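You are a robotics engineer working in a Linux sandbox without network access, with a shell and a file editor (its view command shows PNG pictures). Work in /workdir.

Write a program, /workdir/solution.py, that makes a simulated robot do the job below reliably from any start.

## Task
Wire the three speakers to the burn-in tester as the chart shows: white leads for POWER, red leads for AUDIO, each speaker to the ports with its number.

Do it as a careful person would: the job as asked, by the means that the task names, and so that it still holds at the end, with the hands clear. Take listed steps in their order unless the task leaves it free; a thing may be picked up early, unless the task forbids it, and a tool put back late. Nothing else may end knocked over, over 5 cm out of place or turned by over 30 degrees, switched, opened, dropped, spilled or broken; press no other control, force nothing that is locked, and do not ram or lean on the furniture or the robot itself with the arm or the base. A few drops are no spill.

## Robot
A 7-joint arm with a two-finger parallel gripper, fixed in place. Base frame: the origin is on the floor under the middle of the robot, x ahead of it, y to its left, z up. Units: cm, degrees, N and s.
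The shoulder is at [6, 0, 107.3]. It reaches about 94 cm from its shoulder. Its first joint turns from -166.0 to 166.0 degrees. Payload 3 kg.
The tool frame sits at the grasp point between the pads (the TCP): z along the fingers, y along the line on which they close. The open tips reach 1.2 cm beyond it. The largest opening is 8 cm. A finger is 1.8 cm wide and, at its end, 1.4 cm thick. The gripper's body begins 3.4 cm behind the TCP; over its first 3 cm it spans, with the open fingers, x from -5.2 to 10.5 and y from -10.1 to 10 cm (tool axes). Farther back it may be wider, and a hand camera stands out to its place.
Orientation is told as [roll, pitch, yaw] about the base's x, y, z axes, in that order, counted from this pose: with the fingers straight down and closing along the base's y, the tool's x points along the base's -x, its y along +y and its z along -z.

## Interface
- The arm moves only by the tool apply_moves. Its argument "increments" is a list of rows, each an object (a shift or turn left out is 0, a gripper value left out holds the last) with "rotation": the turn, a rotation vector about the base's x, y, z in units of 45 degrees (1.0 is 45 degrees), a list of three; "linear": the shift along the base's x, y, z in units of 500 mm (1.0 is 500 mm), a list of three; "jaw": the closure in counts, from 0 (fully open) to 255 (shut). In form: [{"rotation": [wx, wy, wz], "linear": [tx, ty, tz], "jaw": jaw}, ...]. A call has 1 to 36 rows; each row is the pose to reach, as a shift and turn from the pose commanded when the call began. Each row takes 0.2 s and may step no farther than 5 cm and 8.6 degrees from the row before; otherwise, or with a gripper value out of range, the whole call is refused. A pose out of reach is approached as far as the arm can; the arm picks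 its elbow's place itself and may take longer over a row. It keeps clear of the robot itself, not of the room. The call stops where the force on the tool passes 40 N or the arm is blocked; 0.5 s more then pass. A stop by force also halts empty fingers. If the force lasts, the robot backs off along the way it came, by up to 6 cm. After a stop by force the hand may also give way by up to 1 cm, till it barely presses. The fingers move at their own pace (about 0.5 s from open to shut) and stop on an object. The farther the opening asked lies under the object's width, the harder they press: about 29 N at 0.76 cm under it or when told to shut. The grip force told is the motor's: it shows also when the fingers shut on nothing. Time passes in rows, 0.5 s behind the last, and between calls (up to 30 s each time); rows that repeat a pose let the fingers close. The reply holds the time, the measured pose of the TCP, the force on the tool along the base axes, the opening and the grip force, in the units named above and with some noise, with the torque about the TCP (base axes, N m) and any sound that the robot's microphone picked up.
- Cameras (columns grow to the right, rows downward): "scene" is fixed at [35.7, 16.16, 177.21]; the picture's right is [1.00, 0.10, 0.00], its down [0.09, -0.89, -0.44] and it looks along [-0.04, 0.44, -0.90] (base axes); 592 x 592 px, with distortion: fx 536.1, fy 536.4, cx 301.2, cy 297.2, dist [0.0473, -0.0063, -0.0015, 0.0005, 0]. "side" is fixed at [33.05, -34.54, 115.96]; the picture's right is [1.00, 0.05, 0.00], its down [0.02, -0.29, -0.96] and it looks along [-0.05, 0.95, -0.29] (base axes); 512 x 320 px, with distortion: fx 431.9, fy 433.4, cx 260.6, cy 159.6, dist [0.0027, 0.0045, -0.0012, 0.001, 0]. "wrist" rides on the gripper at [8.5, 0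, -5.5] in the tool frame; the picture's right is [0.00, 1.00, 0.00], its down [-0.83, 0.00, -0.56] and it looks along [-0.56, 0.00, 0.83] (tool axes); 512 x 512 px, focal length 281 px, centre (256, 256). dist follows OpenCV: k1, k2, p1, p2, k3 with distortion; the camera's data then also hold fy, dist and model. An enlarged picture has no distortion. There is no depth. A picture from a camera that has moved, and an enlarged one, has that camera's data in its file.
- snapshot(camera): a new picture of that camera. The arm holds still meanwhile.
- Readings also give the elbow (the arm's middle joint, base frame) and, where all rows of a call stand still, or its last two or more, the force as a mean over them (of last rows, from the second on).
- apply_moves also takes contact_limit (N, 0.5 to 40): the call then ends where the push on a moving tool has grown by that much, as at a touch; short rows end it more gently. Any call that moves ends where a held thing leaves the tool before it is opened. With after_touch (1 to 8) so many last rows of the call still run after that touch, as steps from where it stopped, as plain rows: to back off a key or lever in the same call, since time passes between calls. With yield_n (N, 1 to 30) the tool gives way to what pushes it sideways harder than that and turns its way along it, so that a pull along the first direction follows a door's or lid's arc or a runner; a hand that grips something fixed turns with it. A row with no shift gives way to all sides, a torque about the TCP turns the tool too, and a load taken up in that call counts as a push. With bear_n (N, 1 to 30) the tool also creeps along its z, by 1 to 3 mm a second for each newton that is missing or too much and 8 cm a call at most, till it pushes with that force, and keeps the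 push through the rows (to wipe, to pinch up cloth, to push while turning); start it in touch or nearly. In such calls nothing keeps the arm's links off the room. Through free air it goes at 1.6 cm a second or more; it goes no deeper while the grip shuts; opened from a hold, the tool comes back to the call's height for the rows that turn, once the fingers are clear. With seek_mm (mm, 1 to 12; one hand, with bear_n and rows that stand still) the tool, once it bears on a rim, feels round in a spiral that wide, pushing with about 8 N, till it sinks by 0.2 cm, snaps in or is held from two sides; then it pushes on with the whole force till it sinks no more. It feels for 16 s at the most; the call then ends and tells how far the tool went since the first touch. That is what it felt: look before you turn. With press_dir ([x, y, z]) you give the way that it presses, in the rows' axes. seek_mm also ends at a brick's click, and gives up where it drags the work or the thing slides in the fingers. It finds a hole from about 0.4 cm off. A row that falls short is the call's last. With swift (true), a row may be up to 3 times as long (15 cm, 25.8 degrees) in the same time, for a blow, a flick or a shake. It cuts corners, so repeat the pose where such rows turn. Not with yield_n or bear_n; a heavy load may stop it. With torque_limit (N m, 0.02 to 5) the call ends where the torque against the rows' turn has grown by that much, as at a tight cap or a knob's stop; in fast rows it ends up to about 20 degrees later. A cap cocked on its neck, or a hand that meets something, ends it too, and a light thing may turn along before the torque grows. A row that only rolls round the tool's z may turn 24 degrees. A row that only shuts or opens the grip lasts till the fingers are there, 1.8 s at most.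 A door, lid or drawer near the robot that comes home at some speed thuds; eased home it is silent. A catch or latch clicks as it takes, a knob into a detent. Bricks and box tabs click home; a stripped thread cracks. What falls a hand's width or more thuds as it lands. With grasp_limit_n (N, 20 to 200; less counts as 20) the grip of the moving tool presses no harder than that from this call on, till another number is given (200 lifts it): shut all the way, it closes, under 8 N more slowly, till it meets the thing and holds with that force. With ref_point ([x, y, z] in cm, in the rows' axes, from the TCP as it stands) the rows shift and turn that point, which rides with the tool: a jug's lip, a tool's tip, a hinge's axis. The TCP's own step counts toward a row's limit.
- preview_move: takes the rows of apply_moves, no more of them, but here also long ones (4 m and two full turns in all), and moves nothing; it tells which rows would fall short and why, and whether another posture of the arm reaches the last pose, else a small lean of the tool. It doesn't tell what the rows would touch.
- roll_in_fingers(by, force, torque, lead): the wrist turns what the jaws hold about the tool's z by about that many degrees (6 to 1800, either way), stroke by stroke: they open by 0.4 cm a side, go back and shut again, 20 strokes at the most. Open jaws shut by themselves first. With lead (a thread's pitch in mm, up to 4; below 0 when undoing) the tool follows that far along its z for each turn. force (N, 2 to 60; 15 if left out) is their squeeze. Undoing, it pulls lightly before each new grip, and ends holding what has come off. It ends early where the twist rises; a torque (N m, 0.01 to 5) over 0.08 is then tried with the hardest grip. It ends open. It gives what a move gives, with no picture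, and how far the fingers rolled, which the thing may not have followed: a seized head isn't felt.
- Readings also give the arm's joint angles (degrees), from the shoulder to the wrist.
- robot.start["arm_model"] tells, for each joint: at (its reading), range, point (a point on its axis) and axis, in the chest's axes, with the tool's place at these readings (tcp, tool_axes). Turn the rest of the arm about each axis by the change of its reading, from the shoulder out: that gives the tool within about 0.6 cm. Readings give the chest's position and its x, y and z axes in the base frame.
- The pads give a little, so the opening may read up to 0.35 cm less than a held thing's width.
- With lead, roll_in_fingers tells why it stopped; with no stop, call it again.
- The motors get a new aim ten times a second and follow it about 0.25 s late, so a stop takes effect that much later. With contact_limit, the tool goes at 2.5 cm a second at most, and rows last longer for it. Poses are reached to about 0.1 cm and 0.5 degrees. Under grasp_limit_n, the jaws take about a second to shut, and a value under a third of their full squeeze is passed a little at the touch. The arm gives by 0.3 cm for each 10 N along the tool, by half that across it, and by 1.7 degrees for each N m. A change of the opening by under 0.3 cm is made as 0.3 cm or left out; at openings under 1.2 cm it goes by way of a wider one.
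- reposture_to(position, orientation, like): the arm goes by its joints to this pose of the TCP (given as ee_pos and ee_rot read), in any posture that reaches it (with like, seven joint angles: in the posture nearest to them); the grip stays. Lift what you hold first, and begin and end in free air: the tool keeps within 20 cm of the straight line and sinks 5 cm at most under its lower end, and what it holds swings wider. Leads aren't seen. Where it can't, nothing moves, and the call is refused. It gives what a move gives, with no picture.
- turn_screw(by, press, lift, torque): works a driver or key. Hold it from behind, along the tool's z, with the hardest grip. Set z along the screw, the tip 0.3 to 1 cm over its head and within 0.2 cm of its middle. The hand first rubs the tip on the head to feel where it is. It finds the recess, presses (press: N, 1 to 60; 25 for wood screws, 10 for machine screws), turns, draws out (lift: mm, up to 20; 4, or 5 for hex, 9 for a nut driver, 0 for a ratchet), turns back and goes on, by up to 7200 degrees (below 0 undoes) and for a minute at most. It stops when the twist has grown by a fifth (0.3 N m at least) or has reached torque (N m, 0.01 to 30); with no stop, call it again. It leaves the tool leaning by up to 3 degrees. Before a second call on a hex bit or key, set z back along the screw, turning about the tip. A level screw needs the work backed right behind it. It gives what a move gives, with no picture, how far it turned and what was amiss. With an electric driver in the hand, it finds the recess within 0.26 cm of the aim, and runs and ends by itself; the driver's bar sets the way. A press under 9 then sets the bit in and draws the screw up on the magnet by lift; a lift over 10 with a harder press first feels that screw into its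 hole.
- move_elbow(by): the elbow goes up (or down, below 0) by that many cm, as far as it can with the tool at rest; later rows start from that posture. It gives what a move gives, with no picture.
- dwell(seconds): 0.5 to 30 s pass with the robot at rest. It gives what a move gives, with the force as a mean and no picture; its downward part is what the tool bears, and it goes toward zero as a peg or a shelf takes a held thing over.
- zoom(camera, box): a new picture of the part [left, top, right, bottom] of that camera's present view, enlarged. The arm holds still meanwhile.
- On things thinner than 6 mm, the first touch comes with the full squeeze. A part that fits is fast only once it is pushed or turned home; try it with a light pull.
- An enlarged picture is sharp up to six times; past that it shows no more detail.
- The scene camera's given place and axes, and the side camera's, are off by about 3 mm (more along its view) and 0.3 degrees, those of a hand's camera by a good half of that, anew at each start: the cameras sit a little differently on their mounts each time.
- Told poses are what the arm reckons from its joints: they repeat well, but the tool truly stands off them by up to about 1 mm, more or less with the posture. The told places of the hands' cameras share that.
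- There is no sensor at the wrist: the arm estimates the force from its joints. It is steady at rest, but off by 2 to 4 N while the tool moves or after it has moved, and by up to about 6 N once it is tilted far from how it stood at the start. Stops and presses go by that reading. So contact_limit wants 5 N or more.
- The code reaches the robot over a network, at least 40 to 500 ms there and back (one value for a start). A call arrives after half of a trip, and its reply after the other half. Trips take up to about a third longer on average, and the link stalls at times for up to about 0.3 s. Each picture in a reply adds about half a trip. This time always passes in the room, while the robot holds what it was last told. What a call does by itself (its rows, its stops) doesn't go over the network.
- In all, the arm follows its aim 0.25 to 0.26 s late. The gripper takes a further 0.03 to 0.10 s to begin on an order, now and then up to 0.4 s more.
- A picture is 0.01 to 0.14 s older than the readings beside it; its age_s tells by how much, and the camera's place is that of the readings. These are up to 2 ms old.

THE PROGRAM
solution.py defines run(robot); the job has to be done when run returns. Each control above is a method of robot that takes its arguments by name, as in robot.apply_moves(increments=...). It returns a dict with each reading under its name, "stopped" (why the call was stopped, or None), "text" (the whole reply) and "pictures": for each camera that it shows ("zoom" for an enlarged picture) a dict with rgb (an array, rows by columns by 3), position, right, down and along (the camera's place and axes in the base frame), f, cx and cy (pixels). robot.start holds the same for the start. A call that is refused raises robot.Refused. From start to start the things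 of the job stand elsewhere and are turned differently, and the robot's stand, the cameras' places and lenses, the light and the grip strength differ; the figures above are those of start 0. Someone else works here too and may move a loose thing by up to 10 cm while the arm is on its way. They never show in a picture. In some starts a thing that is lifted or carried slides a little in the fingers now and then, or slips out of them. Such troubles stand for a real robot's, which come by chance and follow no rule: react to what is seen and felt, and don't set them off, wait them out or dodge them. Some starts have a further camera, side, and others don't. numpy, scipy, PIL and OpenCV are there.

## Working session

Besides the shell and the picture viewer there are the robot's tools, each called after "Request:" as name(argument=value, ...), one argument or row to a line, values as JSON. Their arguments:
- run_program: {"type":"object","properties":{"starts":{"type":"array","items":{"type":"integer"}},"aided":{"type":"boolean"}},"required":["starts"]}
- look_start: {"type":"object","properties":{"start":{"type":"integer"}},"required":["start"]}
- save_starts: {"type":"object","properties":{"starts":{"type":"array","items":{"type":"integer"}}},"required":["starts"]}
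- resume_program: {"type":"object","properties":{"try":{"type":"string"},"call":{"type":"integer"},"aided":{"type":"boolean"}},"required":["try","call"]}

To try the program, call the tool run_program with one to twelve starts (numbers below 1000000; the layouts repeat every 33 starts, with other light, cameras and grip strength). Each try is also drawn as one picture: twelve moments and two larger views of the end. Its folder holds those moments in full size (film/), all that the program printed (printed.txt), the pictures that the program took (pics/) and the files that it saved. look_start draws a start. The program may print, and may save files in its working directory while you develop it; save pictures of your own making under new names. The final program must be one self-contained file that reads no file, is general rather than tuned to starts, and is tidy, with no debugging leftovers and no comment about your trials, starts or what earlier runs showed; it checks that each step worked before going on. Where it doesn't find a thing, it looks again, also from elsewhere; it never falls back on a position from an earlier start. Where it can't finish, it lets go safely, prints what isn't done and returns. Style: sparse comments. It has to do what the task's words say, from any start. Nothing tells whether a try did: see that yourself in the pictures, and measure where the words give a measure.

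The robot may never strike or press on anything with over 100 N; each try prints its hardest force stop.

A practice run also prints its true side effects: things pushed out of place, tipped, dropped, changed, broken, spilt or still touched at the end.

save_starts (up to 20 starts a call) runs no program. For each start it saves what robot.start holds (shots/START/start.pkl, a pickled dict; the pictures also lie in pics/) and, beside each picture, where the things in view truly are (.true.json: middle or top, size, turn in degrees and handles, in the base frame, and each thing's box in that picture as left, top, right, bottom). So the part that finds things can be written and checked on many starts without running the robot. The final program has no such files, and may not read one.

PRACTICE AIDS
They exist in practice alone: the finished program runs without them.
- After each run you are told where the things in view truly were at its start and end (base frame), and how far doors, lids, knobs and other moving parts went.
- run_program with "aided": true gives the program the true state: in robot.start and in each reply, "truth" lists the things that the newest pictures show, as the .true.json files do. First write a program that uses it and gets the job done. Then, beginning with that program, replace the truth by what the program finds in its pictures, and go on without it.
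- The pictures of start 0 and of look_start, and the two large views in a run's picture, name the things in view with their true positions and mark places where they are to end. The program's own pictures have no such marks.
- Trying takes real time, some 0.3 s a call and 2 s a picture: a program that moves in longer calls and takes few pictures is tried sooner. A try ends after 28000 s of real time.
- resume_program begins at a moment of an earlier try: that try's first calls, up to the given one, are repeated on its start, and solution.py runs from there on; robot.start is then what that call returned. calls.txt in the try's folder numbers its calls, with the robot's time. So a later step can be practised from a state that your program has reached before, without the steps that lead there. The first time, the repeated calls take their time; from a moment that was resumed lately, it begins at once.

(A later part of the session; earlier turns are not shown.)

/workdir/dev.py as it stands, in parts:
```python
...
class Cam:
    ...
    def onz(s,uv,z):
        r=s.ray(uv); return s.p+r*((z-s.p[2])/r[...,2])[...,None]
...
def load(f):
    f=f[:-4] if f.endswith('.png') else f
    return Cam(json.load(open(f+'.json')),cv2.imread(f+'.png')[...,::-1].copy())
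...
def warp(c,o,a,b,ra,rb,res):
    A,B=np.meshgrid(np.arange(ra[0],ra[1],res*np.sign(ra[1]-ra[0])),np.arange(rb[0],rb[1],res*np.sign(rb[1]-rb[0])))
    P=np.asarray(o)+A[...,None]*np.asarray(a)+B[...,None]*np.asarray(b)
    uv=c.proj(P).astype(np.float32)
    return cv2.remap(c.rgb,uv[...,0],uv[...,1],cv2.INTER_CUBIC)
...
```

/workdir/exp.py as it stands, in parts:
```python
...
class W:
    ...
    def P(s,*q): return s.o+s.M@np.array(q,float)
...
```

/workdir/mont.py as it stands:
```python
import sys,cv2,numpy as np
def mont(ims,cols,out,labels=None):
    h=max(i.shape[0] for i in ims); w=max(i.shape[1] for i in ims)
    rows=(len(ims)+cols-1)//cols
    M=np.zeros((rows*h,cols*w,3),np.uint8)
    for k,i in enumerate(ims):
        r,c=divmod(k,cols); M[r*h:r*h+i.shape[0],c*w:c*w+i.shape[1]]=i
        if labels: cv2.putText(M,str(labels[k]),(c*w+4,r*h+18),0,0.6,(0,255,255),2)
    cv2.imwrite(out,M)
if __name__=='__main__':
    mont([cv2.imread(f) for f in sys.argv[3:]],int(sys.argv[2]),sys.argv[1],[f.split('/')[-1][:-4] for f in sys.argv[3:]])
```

```bash
cd /workdir; cat > kin.py <<'E'
import numpy as np,pickle
from scipy.spatial.transform import Rotation as Rot
def rod(a,t):
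    K=np.array([[0,-a[2],a[1]],[a[2],0,-a[0]],[-a[1],a[0],0]]); return np.eye(3)+np.sin(t)*K+(1-np.cos(t))*K@K
class Kin:
    def __init__(s,st):
        m=st['arm_model']; c=np.array(st['chest position'])
        s.at=np.array(m['at']); s.rng=np.array(m['range']); s.pt=np.array(m['point'])+c; s.ax=np.array(m['axis']); s.ax/=np.linalg.norm(s.ax,axis=1)[:,None]
        s.tcp=np.array(m['tcp'])+c; s.R=np.array(m['tool_axes']).T
    def fk(s,q):
        R=np.eye(3); t=np.zeros(3); P=[];A=[]
        for i in range(7):
            P.append(R@s.pt[i]+t); A.append(R@s.ax[i]); r=rod(s.ax[i],np.radians(q[i]-s.at[i]))
            t=t+R@(s.pt[i]-r@s.pt[i]); R=R@r
        return R@s.tcp+t,R@s.R,np.array(P),np.array(A)
E
python3 -c "
from kin import *
from dev import *
for s in (0,5,10,18,32):
    st=pickle.load(open(f'shots/{s}/start.pkl','rb')); k=Kin(st); p,R,P,A=k.fk(np.zeros(7)); print(s,p,R.ravel(),P.ravel(),A.ravel(),k.rng.ravel(),sep='\n') if s in(0,32) else 0
print(k.fk([58.6, 53.8, -7.6, 80.4, 135.6, -32.7, -89.3])[0],Rot.from_matrix(k.fk([58.6, 53.8, -7.6, 80.4, 135.6, -32.7, -89.3])[1]@np.diag([-1,1,-1])).as_euler('xyz',degrees=True))
for s,uv in ((1,(23,385)),(2,(78,438)),(4,(405,578)),(12,(505,505)),(13,(327,572)),(0,(10,512))):
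    c=load(f'shots/{s}/pics/000_scene'); print(s,c.onz(uv,74.5),c.p)
"; python3 -c "
from mont import *
import cv2
mont([cv2.imread(f'shots/{s}/pics/000_side.png') for s in (4,11,13,15,16,18,19,20,22)],3,'v/a.png',(4,11,13,15,16,18,19,20,22))"
```

```text
0
[ -2.8   -0.01 198.  ]
[ 1. -0. -0.  0.  1. -0.  0.  0.  1.]
[  6.    -0.01 107.3    6.    -0.01 107.3    6.    -0.01 138.9   14.25  -0.01 138.9    6.    -0.01 177.29   6.    -0.01 177.29  -2.81  -0.02 188.  ]
[ 0.  0.  1.  0.  1.  0.  0. -0.  1. -0.  1.  0. -0. -0.  1. -0.  1.  0. -0. -0.  1.]
[-164.  164.  -99.   99. -164.  164.    6.  174. -164.  164.  -33.  179. -209.  119.]
32
[ -2.79   0.03 198.  ]
[ 1.  0. -0. -0.  1.  0.  0. -0.  1.]
[  6.01   0.02 107.3    6.01   0.02 107.3    6.     0.02 138.9   14.26   0.02 138.9    6.02   0.03 177.3    6.02   0.03 177.3   -2.78   0.02 188.  ]
[ 0.  0.  1.  0.  1.  0. -0.  0.  1.  0.  1. -0. -0.  0.  1.  0.  1. -0. -0.  0.  1.]
[-164.  164.  -99.   99. -164.  164.    6.  174. -164.  164.  -33.  179. -209.  119.]
[56.1  42.27 81.91] [  0.12 -35.26  -0.28]
1 [-16.87  16.97  74.5 ] [ 38.88  25.66 187.13]
2 [-17.11  17.7   74.5 ] [ 30.77  16.32 181.51]
4 [-15.44  17.89  74.5 ] [  8.26  52.03 186.68]
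12 [-15.84  17.37  74.5 ] [  2.96  50.05 182.69]
13 [-15.94  18.1   74.5 ] [ -4.35  32.2  183.12]
0 [-16.06  19.5   74.5 ] [ 35.7   16.16 177.21]
```

View /workdir/v/a.png

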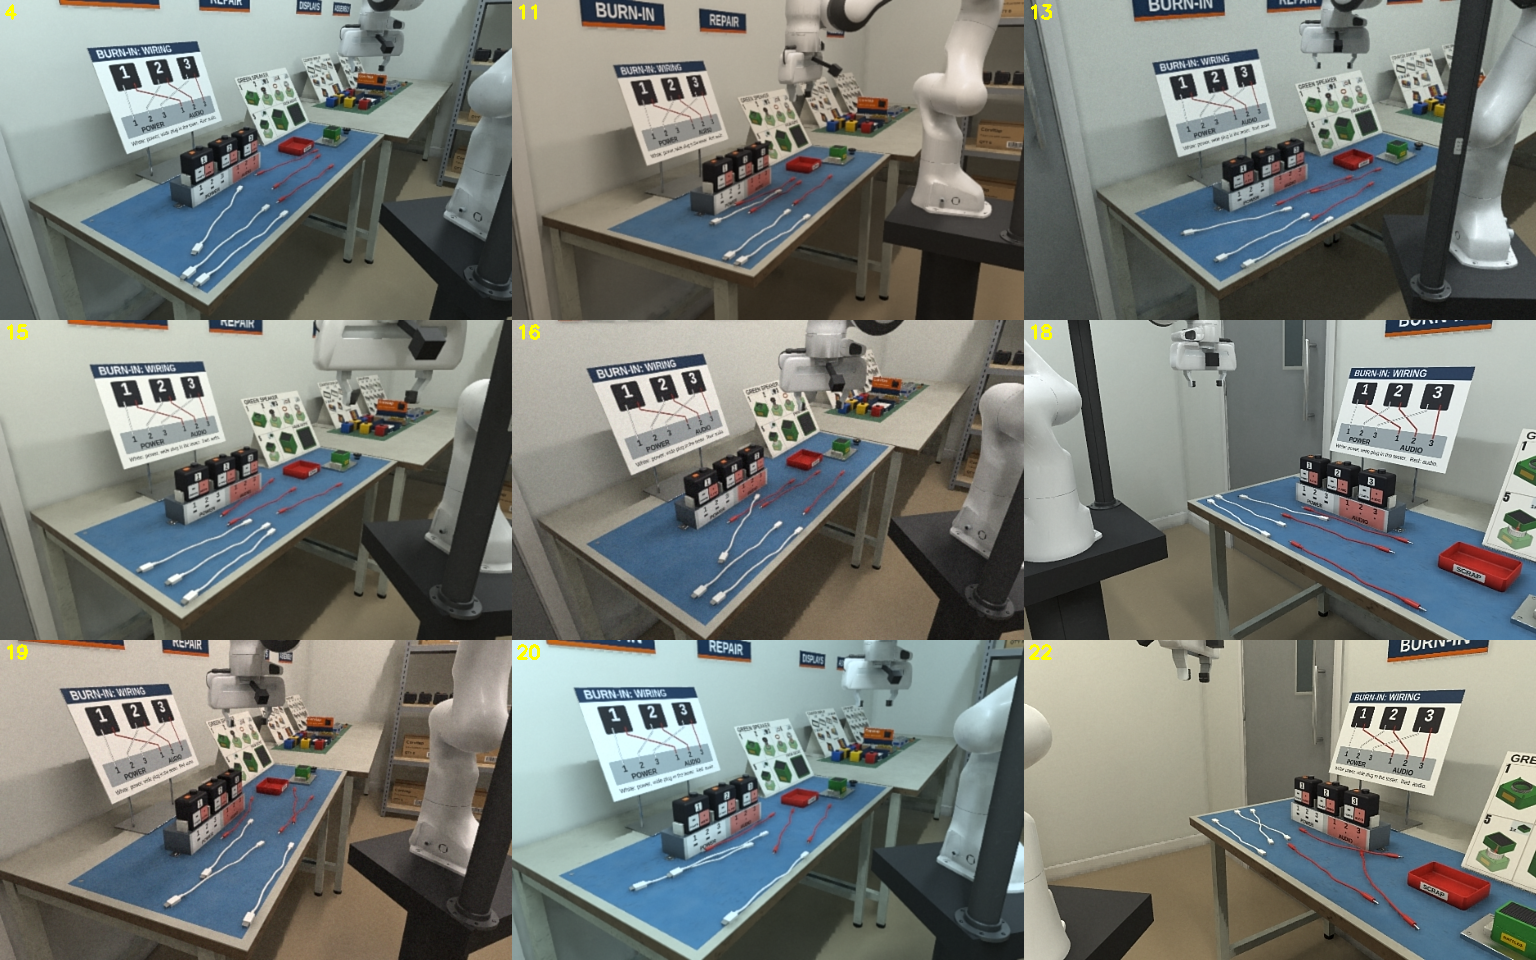

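```bash
cd /workdir; ls; cat base.py; cat exp.py; cat dev.py; cat kin.py; cat mont.py
```

```text
base.py
dev.py
exp.py
frames.pkl
kin.py
m1.py
m2.py
m3.py
m4.py
mont.py
pics
runs
shots
solution.py
start0
v
w32.pkl
import numpy as np, cv2, os, json, time
from scipy.spatial.transform import Rotation as Rot
np.set_printoptions(precision=2,suppress=True,linewidth=200)
R0=np.diag([-1.,1.,-1.])
def rot(axis,deg): return Rot.from_rotvec(np.radians(deg)*np.asarray(axis,float)).as_matrix()
def tool(yaw,pitch=0,roll=0): return rot([0,0,1],yaw)@rot([0,1,0],pitch)@rot([1,0,0],roll)@R0
class Arm:
    def __init__(s,robot):
        s.r=robot; s.take(robot.start); s.cp,s.cR=s.p.copy(),s.R.copy()
    def take(s,d):
        s.d=d; s.p=np.array(d['ee_pos'],float); s.R=Rot.from_euler('xyz',d['ee_rot'],degrees=True).as_matrix()@R0
        return d
    def rows(s,p,R,step=4.5,turn=8):
        dp=p-s.cp; w=Rot.from_matrix(R@s.cR.T).as_rotvec(degrees=True)
        n=max(1,int(np.ceil(max(np.linalg.norm(dp)/step,np.linalg.norm(w)/turn))))
        return [dict(linear=list(dp*k/n/50),rotation=list(w*k/n/45)) for k in range(1,n+1)]
    def go(s,p=None,R=None,jaw=None,step=4.5,hold=1,**kw):
        p=s.cp if p is None else np.asarray(p,float); R=s.cR if R is None else R
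        rows=s.rows(p,R,step); rows+= [dict(rows[-1]) for _ in range(hold)]
        if jaw is not None:
            for r in rows: r['jaw']=jaw
        d=s.take(s.r.apply_moves(increments=rows,**kw))
        if d['stopped']: s.cp,s.cR=s.p.copy(),s.R.copy()
        else: s.cp,s.cR=p.copy(),R.copy()
        if not getattr(s,'quiet',0): print('go',p,'err',s.p-p,np.round(Rot.from_matrix(s.R@R.T).as_rotvec(degrees=True),1),'F',d['force'],'w',d['grip_width'],d['grasp_force'],d['stopped'],'t',d['time_s'],list(d.get('pictures',{})))
        return d
    def zoom(s,cam,c,half):
        H,W=s.r.start['pictures'][cam]['rgb'].shape[:2]; c=np.clip(c,half,[W-half,H-half])
        return s.r.zoom(camera=cam,box=[int(c[0]-half),int(c[1]-half),int(c[0]+half),int(c[1]+half)])['pictures']['zoom']
    def snap(s,cam): return s.r.snapshot(camera=cam)['pictures'][cam]
def proj(c,P):
    q=np.asarray(P,float)-c['position']; z=q@c['along']
    return np.array([q@c['right']/z*c['f']+c['cx'],q@c['down']/z*c['f']+c['cy']])
import itertools
from scipy.optimize import least_squares
class Cam:
    def __init__(s,d,rgb=None):
        s.p=np.array(d['position'],float); R=np.array([d['right'],d['down'],d['along']],float)
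        u,_,v=np.linalg.svd(R); s.R=u@v
        s.K=np.array([[d['f'],0,d['cx']],[0,d.get('fy',d['f']),d['cy']],[0,0,1.]])
        s.D=np.array(d.get('dist',[0]*5),float); s.rgb=d.get('rgb',rgb)
    def proj(s,P):
        P=np.asarray(P,float); q=(P.reshape(-1,3)-s.p)@s.R.T
        return (q[:,:2]/q[:,2:]*s.K[0,0]+s.K[:2,2]).reshape(P.shape[:-1]+(2,))
    def ray(s,uv):
        uv=np.asarray(uv,float); n=cv2.undistortPoints(uv.reshape(-1,1,2),s.K,s.D).reshape(-1,2)
        return (np.c_[n,np.ones(len(n))]@s.R).reshape(uv.shape[:-1]+(3,))
    def onz(s,uv,z):
        r=s.ray(uv); return s.p+r*((z-s.p[2])/r[...,2])[...,None]
def warp(c,o,a,b,ra,rb,res):
    A,B=np.meshgrid(np.arange(ra[0],ra[1],res*np.sign(ra[1]-ra[0])),np.arange(rb[0],rb[1],res*np.sign(rb[1]-rb[0])))
    P=np.asarray(o)+A[...,None]*np.asarray(a)+B[...,None]*np.asarray(b)
    uv=c.proj(P).astype(np.float32)
    return cv2.remap(c.rgb,uv[...,0],uv[...,1],cv2.INTER_CUBIC)
Z=np.array([0,0,1.])
def coarse(pics):
    for cam in pics:
        c=Cam(pics[cam]); h=cv2.cvtColor(c.rgb,cv2.COLOR_RGB2HSV)
        m=((h[...,0]>7)&(h[...,0]<20)&(h[...,1]>140)&(h[...,2]>110)).astype(np.uint8)
        N,L,S,C=cv2.connectedComponentsWithStats(m)
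        P=[c.onz(C[i],89.3) for i in range(1,N) if S[i,4]>8]
        best=None
        for a,b,e in itertools.permutations(P,3):
            err=abs(np.linalg.norm(a-e)-22.4)+np.linalg.norm(a+e-2*b)
            r=(e-a)/np.linalg.norm(e-a); f=np.cross([0,0,1],r)
            if f@b>0 and err<3 and (best is None or err<best[0]): best=(err,b,r,f)
        if best:
            err,b,r,f=best; o=b+1.7*r-2.6*f; o[2]=74
            return o,np.degrees(np.arctan2(f[1],f[0]))
class W:
    def __init__(s,robot):
        s.a=Arm(robot); s.o,s.yaw=coarse(robot.start['pictures']); s.set()
    def set(s):
        s.f=np.array([np.cos(np.radians(s.yaw)),np.sin(np.radians(s.yaw)),0]); s.r=np.cross(s.f,Z); s.M=np.c_[s.r,s.f,Z]
    def P(s,*q): return s.o+s.M@np.array(q,float)
    def L(s,P): return (np.asarray(P)-s.o)@s.M
    def R(s,psi,th): return tool(s.yaw+psi,-th)
    def hole(s,c,P,wh,rng=1.0):
        res=.02; im=warp(c,P,s.r,Z,(-rng-1,rng+1),(rng+1,-rng-1),res)[...,0].astype(np.float32)
        n=50; x,y=np.meshgrid(np.arange(-n,n+1)*res,np.arange(-n,n+1)*res)
        d=np.maximum(abs(x)-wh[0]/2,abs(y)-wh[1]/2) if wh[0]!=wh[1] else np.hypot(x,y)-wh[0]/2
        T=np.clip(d/.04+.5,0,1).astype(np.float32)
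        m=cv2.matchTemplate(im,T,cv2.TM_CCOEFF_NORMED); _,v,_,l=cv2.minMaxLoc(m)
        return P+s.r*(l[0]*res-rng)+Z*(rng-l[1]*res),v
    def fine(s):
        obs=[]
        for u in (-9,0,9):
            s.a.go(s.P(u,-9,9),s.R(0,25),jaw=0); w=Cam(s.a.snap('wrist'))
            for uu in (-9,0,9):
                if abs(uu-u)>10: continue
                c=Cam(s.a.zoom('wrist',w.proj(s.P(uu,0,6)),100))
                for k,(q,wh) in PORTS.items():
                    uv=c.proj(s.P(*q))
                    if uv.min()>50 and uv.max()<460:
                        P,v=s.hole(c,s.P(*q),wh)
                        if v>.7: obs.append((k,c,c.proj(P)))
        def res(x,keys):
            s.o=x[:3]; s.yaw=x[3]; s.set()
            return np.concatenate([c.proj(s.P(*PORTS[k][0]))-uv for k,c,uv in obs if k[0] in keys])
        x=least_squares(res,np.r_[s.o,s.yaw],args=('PA',),loss='soft_l1').x; print(x,res(x,'PA').std())
        s.ports={}
        for k in PORTS:
            ob=[(c,uv) for kk,c,uv in obs if kk==k]
            g=least_squares(lambda P:np.r_[np.concatenate([c.proj(P)-uv for c,uv in ob]+[[]]),(P-s.P(*PORTS[k][0]))*1],s.P(*PORTS[k][0]))
            s.ports[k]=g.x; print(k,len(ob),s.L(g.x))
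PORTS={}
for i in range(3):
    PORTS['P%d'%(i+1)]=((-13.1+4.6*i,0,2.8),(1.3,.55)); PORTS['A%d'%(i+1)]=((3.9+4.6*i,0,2.8),(.45,.45))
    PORTS['p%d'%(i+1)]=((11.2*(i-1)-1.9,0,9.6),(.95,.38)); PORTS['a%d'%(i+1)]=((11.2*(i-1)+1.9,0,9.6),(.45,.45))
def jaw(w): return int(round(255*(1-w/8.1)))
def quick(robot,f='/workdir/w32.pkl'):
    import pickle
    w=W.__new__(W); w.a=Arm(robot); w.o,w.yaw,w.ports=pickle.load(open(f,'rb')); w.set(); return w
def plugs(w):
    d=w.a.r.snapshot(camera='scene')['truth']+w.a.r.snapshot(camera='wrist')['truth']+w.a.r.snapshot(camera='side')['truth']
    out={}
    for t in d:
        if 'plug' in t['name']: out[tuple(t['centre'])]=(t['name'][0],w.L(t['centre']),(t['yaw']+90-w.yaw+180)%360-180,t['tilt'],t['foot_top_z'])
    return list(out.values())
def look(w,cams=('side','scene'),half=(18,22)):
    a=w.a
    for c,h in zip(cams,half): a.zoom(c,proj(a.r.start['pictures'][c],a.p),h*2)
def extra(d): return [l for l in d['text'].split('\n') if l.split(':')[0] not in ('time_s','ee_pos','ee_rot','force','wrist_torque','grip_width','grasp_force','joint angles','elbow','chest position','chest axes',"joints allow a turn about the tool's z of")]
def pl(w,k): print(' | '.join('%s %s %.0f t%d'%(p[0],p[1],p[2],p[3]) for p in plugs(w) if p[0] in k),' TCP',w.L(w.a.p))
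def pick(w,c,psi,th,s,front,wd):
    a=w.a; R=w.R(psi,th); h=-R[:,0].copy(); h[2]=0; h/=np.linalg.norm(h)
    G=np.r_[c,0]+h*(front-s)
    a.go(G+Z*92,R,jaw=jaw(wd+1.4)); a.go(G+Z*76.2)
    a.go(G+Z*75,contact_limit=6,step=.15,hold=0); z0=a.p[2]
    a.go(G+Z*(z0+.02)); a.go(jaw=255,hold=3); a.go(G+Z*80); return z0+.02-74.08-{1.04:.52,1.6:.45,1.2:.4}[wd]
def push(w,T,d0,d1,st=.1,lim=28):
    a=w.a; a.quiet=True
    for x in np.arange(d0,d1,st):
        d=a.go(T+w.f*x,hold=2); print('   cmd %.2f'%x,'at',(a.p-T)@w.M,'F',np.array(d['force'])@w.M,'M',np.array(d['wrist_torque'])@w.M,d['grip_width'], extra(d)[1:])
        if np.array(d['force'])@w.f<-lim or d['stopped'] or 'heard' in d['text']: break
    a.quiet=False
import json,cv2,numpy as np,pickle,glob
np.set_printoptions(precision=2,suppress=True,linewidth=200)
class Cam:
    def __init__(s,d,rgb=None):
        s.p=np.array(d['position'],float); R=np.array([d['right'],d['down'],d['along']],float)
        u,_,v=np.linalg.svd(R); s.R=u@v
        s.K=np.array([[d['f'],0,d['cx']],[0,d.get('fy',d['f']),d['cy']],[0,0,1.]])
        s.D=np.array(d.get('dist',[0]*5),float); s.rgb=d.get('rgb',rgb)
    def proj(s,P):
        P=np.asarray(P,float); q=(P.reshape(-1,3)-s.p)@s.R.T
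        x,y=q[:,0]/q[:,2],q[:,1]/q[:,2]; r=x*x+y*y; k1,k2,p1,p2,k3=s.D
        g=1+r*(k1+r*(k2+r*k3)); X=x*g+2*p1*x*y+p2*(r+2*x*x); Y=y*g+p1*(r+2*y*y)+2*p2*x*y
        return np.stack([X*s.K[0,0]+s.K[0,2],Y*s.K[1,1]+s.K[1,2]],-1).reshape(P.shape[:-1]+(2,))
    def ray(s,uv):
        uv=np.asarray(uv,float); n=cv2.undistortPoints(uv.reshape(-1,1,2),s.K,s.D).reshape(-1,2)
        return (np.c_[n,np.ones(len(n))]@s.R).reshape(uv.shape[:-1]+(3,))
    def onz(s,uv,z):
        r=s.ray(uv); return s.p+r*((z-s.p[2])/r[...,2])[...,None]
    def onplane(s,uv,o,n):
        r=s.ray(uv); return s.p+r*(((np.asarray(o)-s.p)@n)/(r@n))[...,None]
def load(f):
    f=f[:-4] if f.endswith('.png') else f
    return Cam(json.load(open(f+'.json')),cv2.imread(f+'.png')[...,::-1].copy())
def tri(cams,uvs):
    A=np.zeros((3,3));b=np.zeros(3)
    for c,uv in zip(cams,uvs):
        r=c.ray(uv); r/=np.linalg.norm(r); M=np.eye(3)-np.outer(r,r); A+=M; b+=M@c.p
    return np.linalg.solve(A,b)
def warp(c,o,a,b,ra,rb,res):
    A,B=np.meshgrid(np.arange(ra[0],ra[1],res*np.sign(ra[1]-ra[0])),np.arange(rb[0],rb[1],res*np.sign(rb[1]-rb[0])))
    P=np.asarray(o)+A[...,None]*np.asarray(a)+B[...,None]*np.asarray(b)
    uv=c.proj(P).astype(np.float32)
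    return cv2.remap(c.rgb,uv[...,0],uv[...,1],cv2.INTER_CUBIC)
def save(f,rgb): cv2.imwrite(f,np.ascontiguousarray(rgb[...,::-1]))
import numpy as np,pickle
from scipy.spatial.transform import Rotation as Rot
def rod(a,t):
    K=np.array([[0,-a[2],a[1]],[a[2],0,-a[0]],[-a[1],a[0],0]]); return np.eye(3)+np.sin(t)*K+(1-np.cos(t))*K@K
class Kin:
    def __init__(s,st):
        m=st['arm_model']; c=np.array(st['chest position'])
        s.at=np.array(m['at']); s.rng=np.array(m['range']); s.pt=np.array(m['point'])+c; s.ax=np.array(m['axis']); s.ax/=np.linalg.norm(s.ax,axis=1)[:,None]
        s.tcp=np.array(m['tcp'])+c; s.R=np.array(m['tool_axes']).T
    def fk(s,q):
        R=np.eye(3); t=np.zeros(3); P=[];A=[]
        for i in range(7):
            P.append(R@s.pt[i]+t); A.append(R@s.ax[i]); r=rod(s.ax[i],np.radians(q[i]-s.at[i]))
            t=t+R@(s.pt[i]-r@s.pt[i]); R=R@r
        return R@s.tcp+t,R@s.R,np.array(P),np.array(A)
import sys,cv2,numpy as np
def mont(ims,cols,out,labels=None):
    h=max(i.shape[0] for i in ims); w=max(i.shape[1] for i in ims)
    rows=(len(ims)+cols-1)//cols
    M=np.zeros((rows*h,cols*w,3),np.uint8)
    for k,i in enumerate(ims):
        r,c=divmod(k,cols); M[r*h:r*h+i.shape[0],c*w:c*w+i.shape[1]]=i
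        if labels: cv2.putText(M,str(labels[k]),(c*w+4,r*h+18),0,0.6,(0,255,255),2)
    cv2.imwrite(out,M)
if __name__=='__main__':
    mont([cv2.imread(f) for f in sys.argv[3:]],int(sys.argv[2]),sys.argv[1],[f.split('/')[-1][:-4] for f in sys.argv[3:]])
```

View /workdir/start0/pics/000_scene.png

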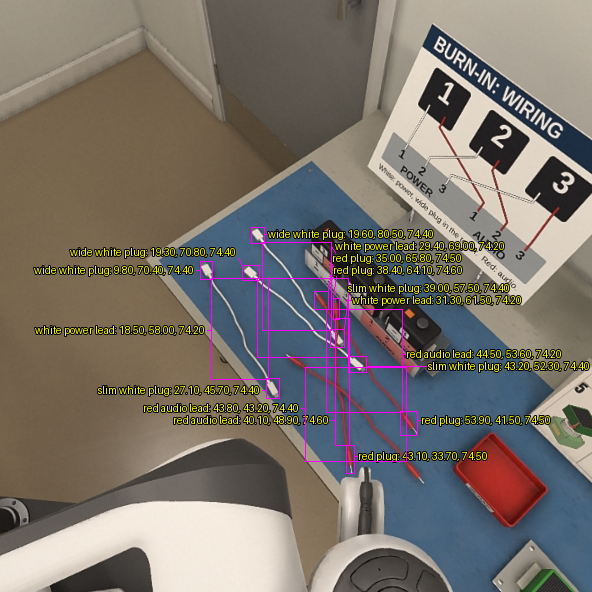

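```bash
cd /workdir; ls runs; ls v | head -80; python3 - <<'E'
from dev import *
import mont
fr=pickle.load(open('frames.pkl','rb'))
print(type(fr), list(fr.items())[0] if isinstance(fr,dict) else fr[0])
E
```

```text
003_start0
004_start0
005_start17
006_start32
007_start32
008_start32
009_start32
010_start32
a.png
b.png
sc0.png
sc18.png
sc27.png
sc9.png
<class 'dict'> (0, (array([42.33, 62.56, 74.  ]), array([ 0.7 , -0.71,  0.  ]), array([ 0.71,  0.7 , -0.  ])))
```

```bash
cd /workdir; cat > ov.py <<'E'
from dev import *
import mont,sys
fr=pickle.load(open('frames.pkl','rb'))
ims=[];lab=[]
for k in map(int,sys.argv[1:]):
    if k not in fr: continue
    o,r,f=fr[k]; c=load('shots/%d/pics/000_scene.png'%k) if glob.glob('shots/%d/pics/000_scene.png'%k) else None
    im=warp(c,o,r,f,(-45,50),(12,-32),0.16); ims.append(im[...,::-1].copy()); lab.append(k)
mont.mont(ims,3,'v/a.png',lab)
E
ls shots/0 shots/0/pics; python3 ov.py 0 1 2 3 4 5 6 7 8 9 10 11 12 13 14
```

```text
shots/0:
pics
start.pkl

shots/0/pics:
000_scene.json
000_scene.png
000_scene.true.json
000_side.json
000_side.png
000_side.true.json
000_wrist.json
000_wrist.png
000_wrist.true.json
```

View /workdir/v/a.png

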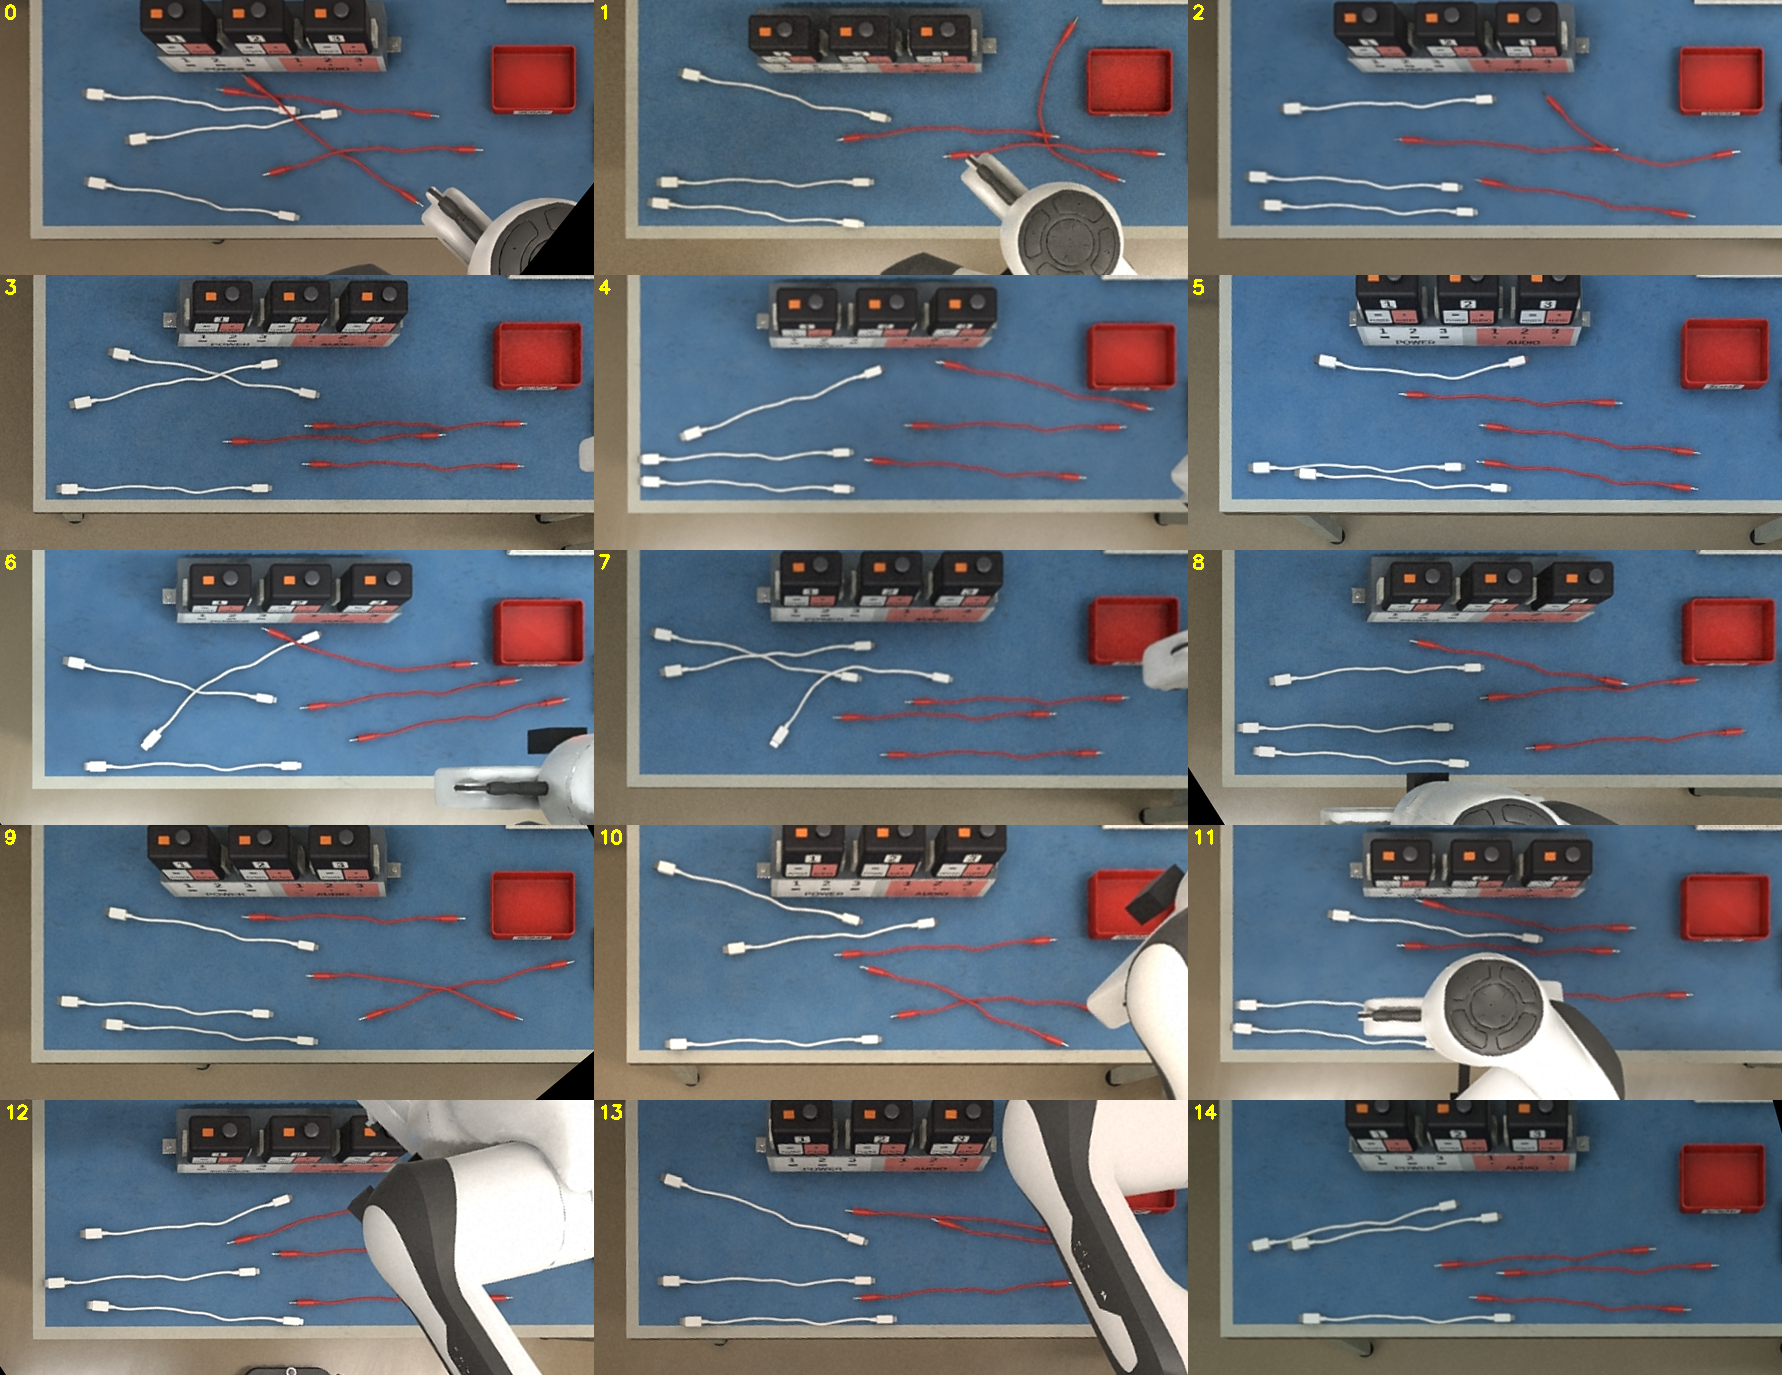

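```bash
cd /workdir; python3 ov.py 15 16 17 19 20 21 22 23 24 25 26 27 28 29 30 31 32 33; ls runs/009_start32/pics | head -60; ls runs/010_start32/pics; cat runs/010_start32/calls.txt | tail -30
```

```text
000_scene.json
000_scene.png
000_side.json
000_side.png
000_wrist.json
000_wrist.png
012_scene.json
012_scene.png
013_wrist.json
013_wrist.png
014_side.json
014_side.png
015_zoom.json
015_zoom.png
029_scene.json
029_scene.png
030_wrist.json
030_wrist.png
031_side.json
031_side.png
036_scene.json
036_scene.png
037_wrist.json
037_wrist.png
038_side.json
038_side.png
039_zoom.json
039_zoom.png
040_zoom.json
040_zoom.png
051_scene.json
051_scene.png
052_wrist.json
052_wrist.png
053_side.json
053_side.png
060_scene.json
060_scene.png
061_wrist.json
061_wrist.png
062_side.json
062_side.png
065_scene.json
065_scene.png
066_wrist.json
066_wrist.png
067_side.json
067_side.png
070_scene.json
070_scene.png
071_wrist.json
071_wrist.png
072_side.json
072_side.png
073_zoom.json
073_zoom.png
074_zoom.json
074_zoom.png
077_zoom.json
077_zoom.png
4 8.3 s apply_moves
5 9.9 s apply_moves
6 11.1 s apply_moves
7 12.2 s apply_moves
8 15.4 s apply_moves
9 17.3 s apply_moves
10 17.3 s snapshot
11 17.4 s snapshot
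12 17.5 s snapshot
13 17.6 s zoom
14 19.5 s apply_moves
15 20.7 s apply_moves
16 21.8 s apply_moves
17 23.0 s apply_moves
18 24.1 s apply_moves
19 25.3 s apply_moves
20 26.4 s apply_moves
21 27.6 s apply_moves
22 28.8 s apply_moves
23 29.9 s apply_moves
24 31.1 s apply_moves
25 31.1 s snapshot
26 31.2 s snapshot
27 31.3 s snapshot
28 32.3 s apply_moves
29 33.6 s apply_moves
30 34.6 s apply_moves
31 34.7 s preview_move
32 35.8 s apply_moves
33 36.7 s move_elbowls: cannot access 'runs/010_start32/pics': No such file or directory
```

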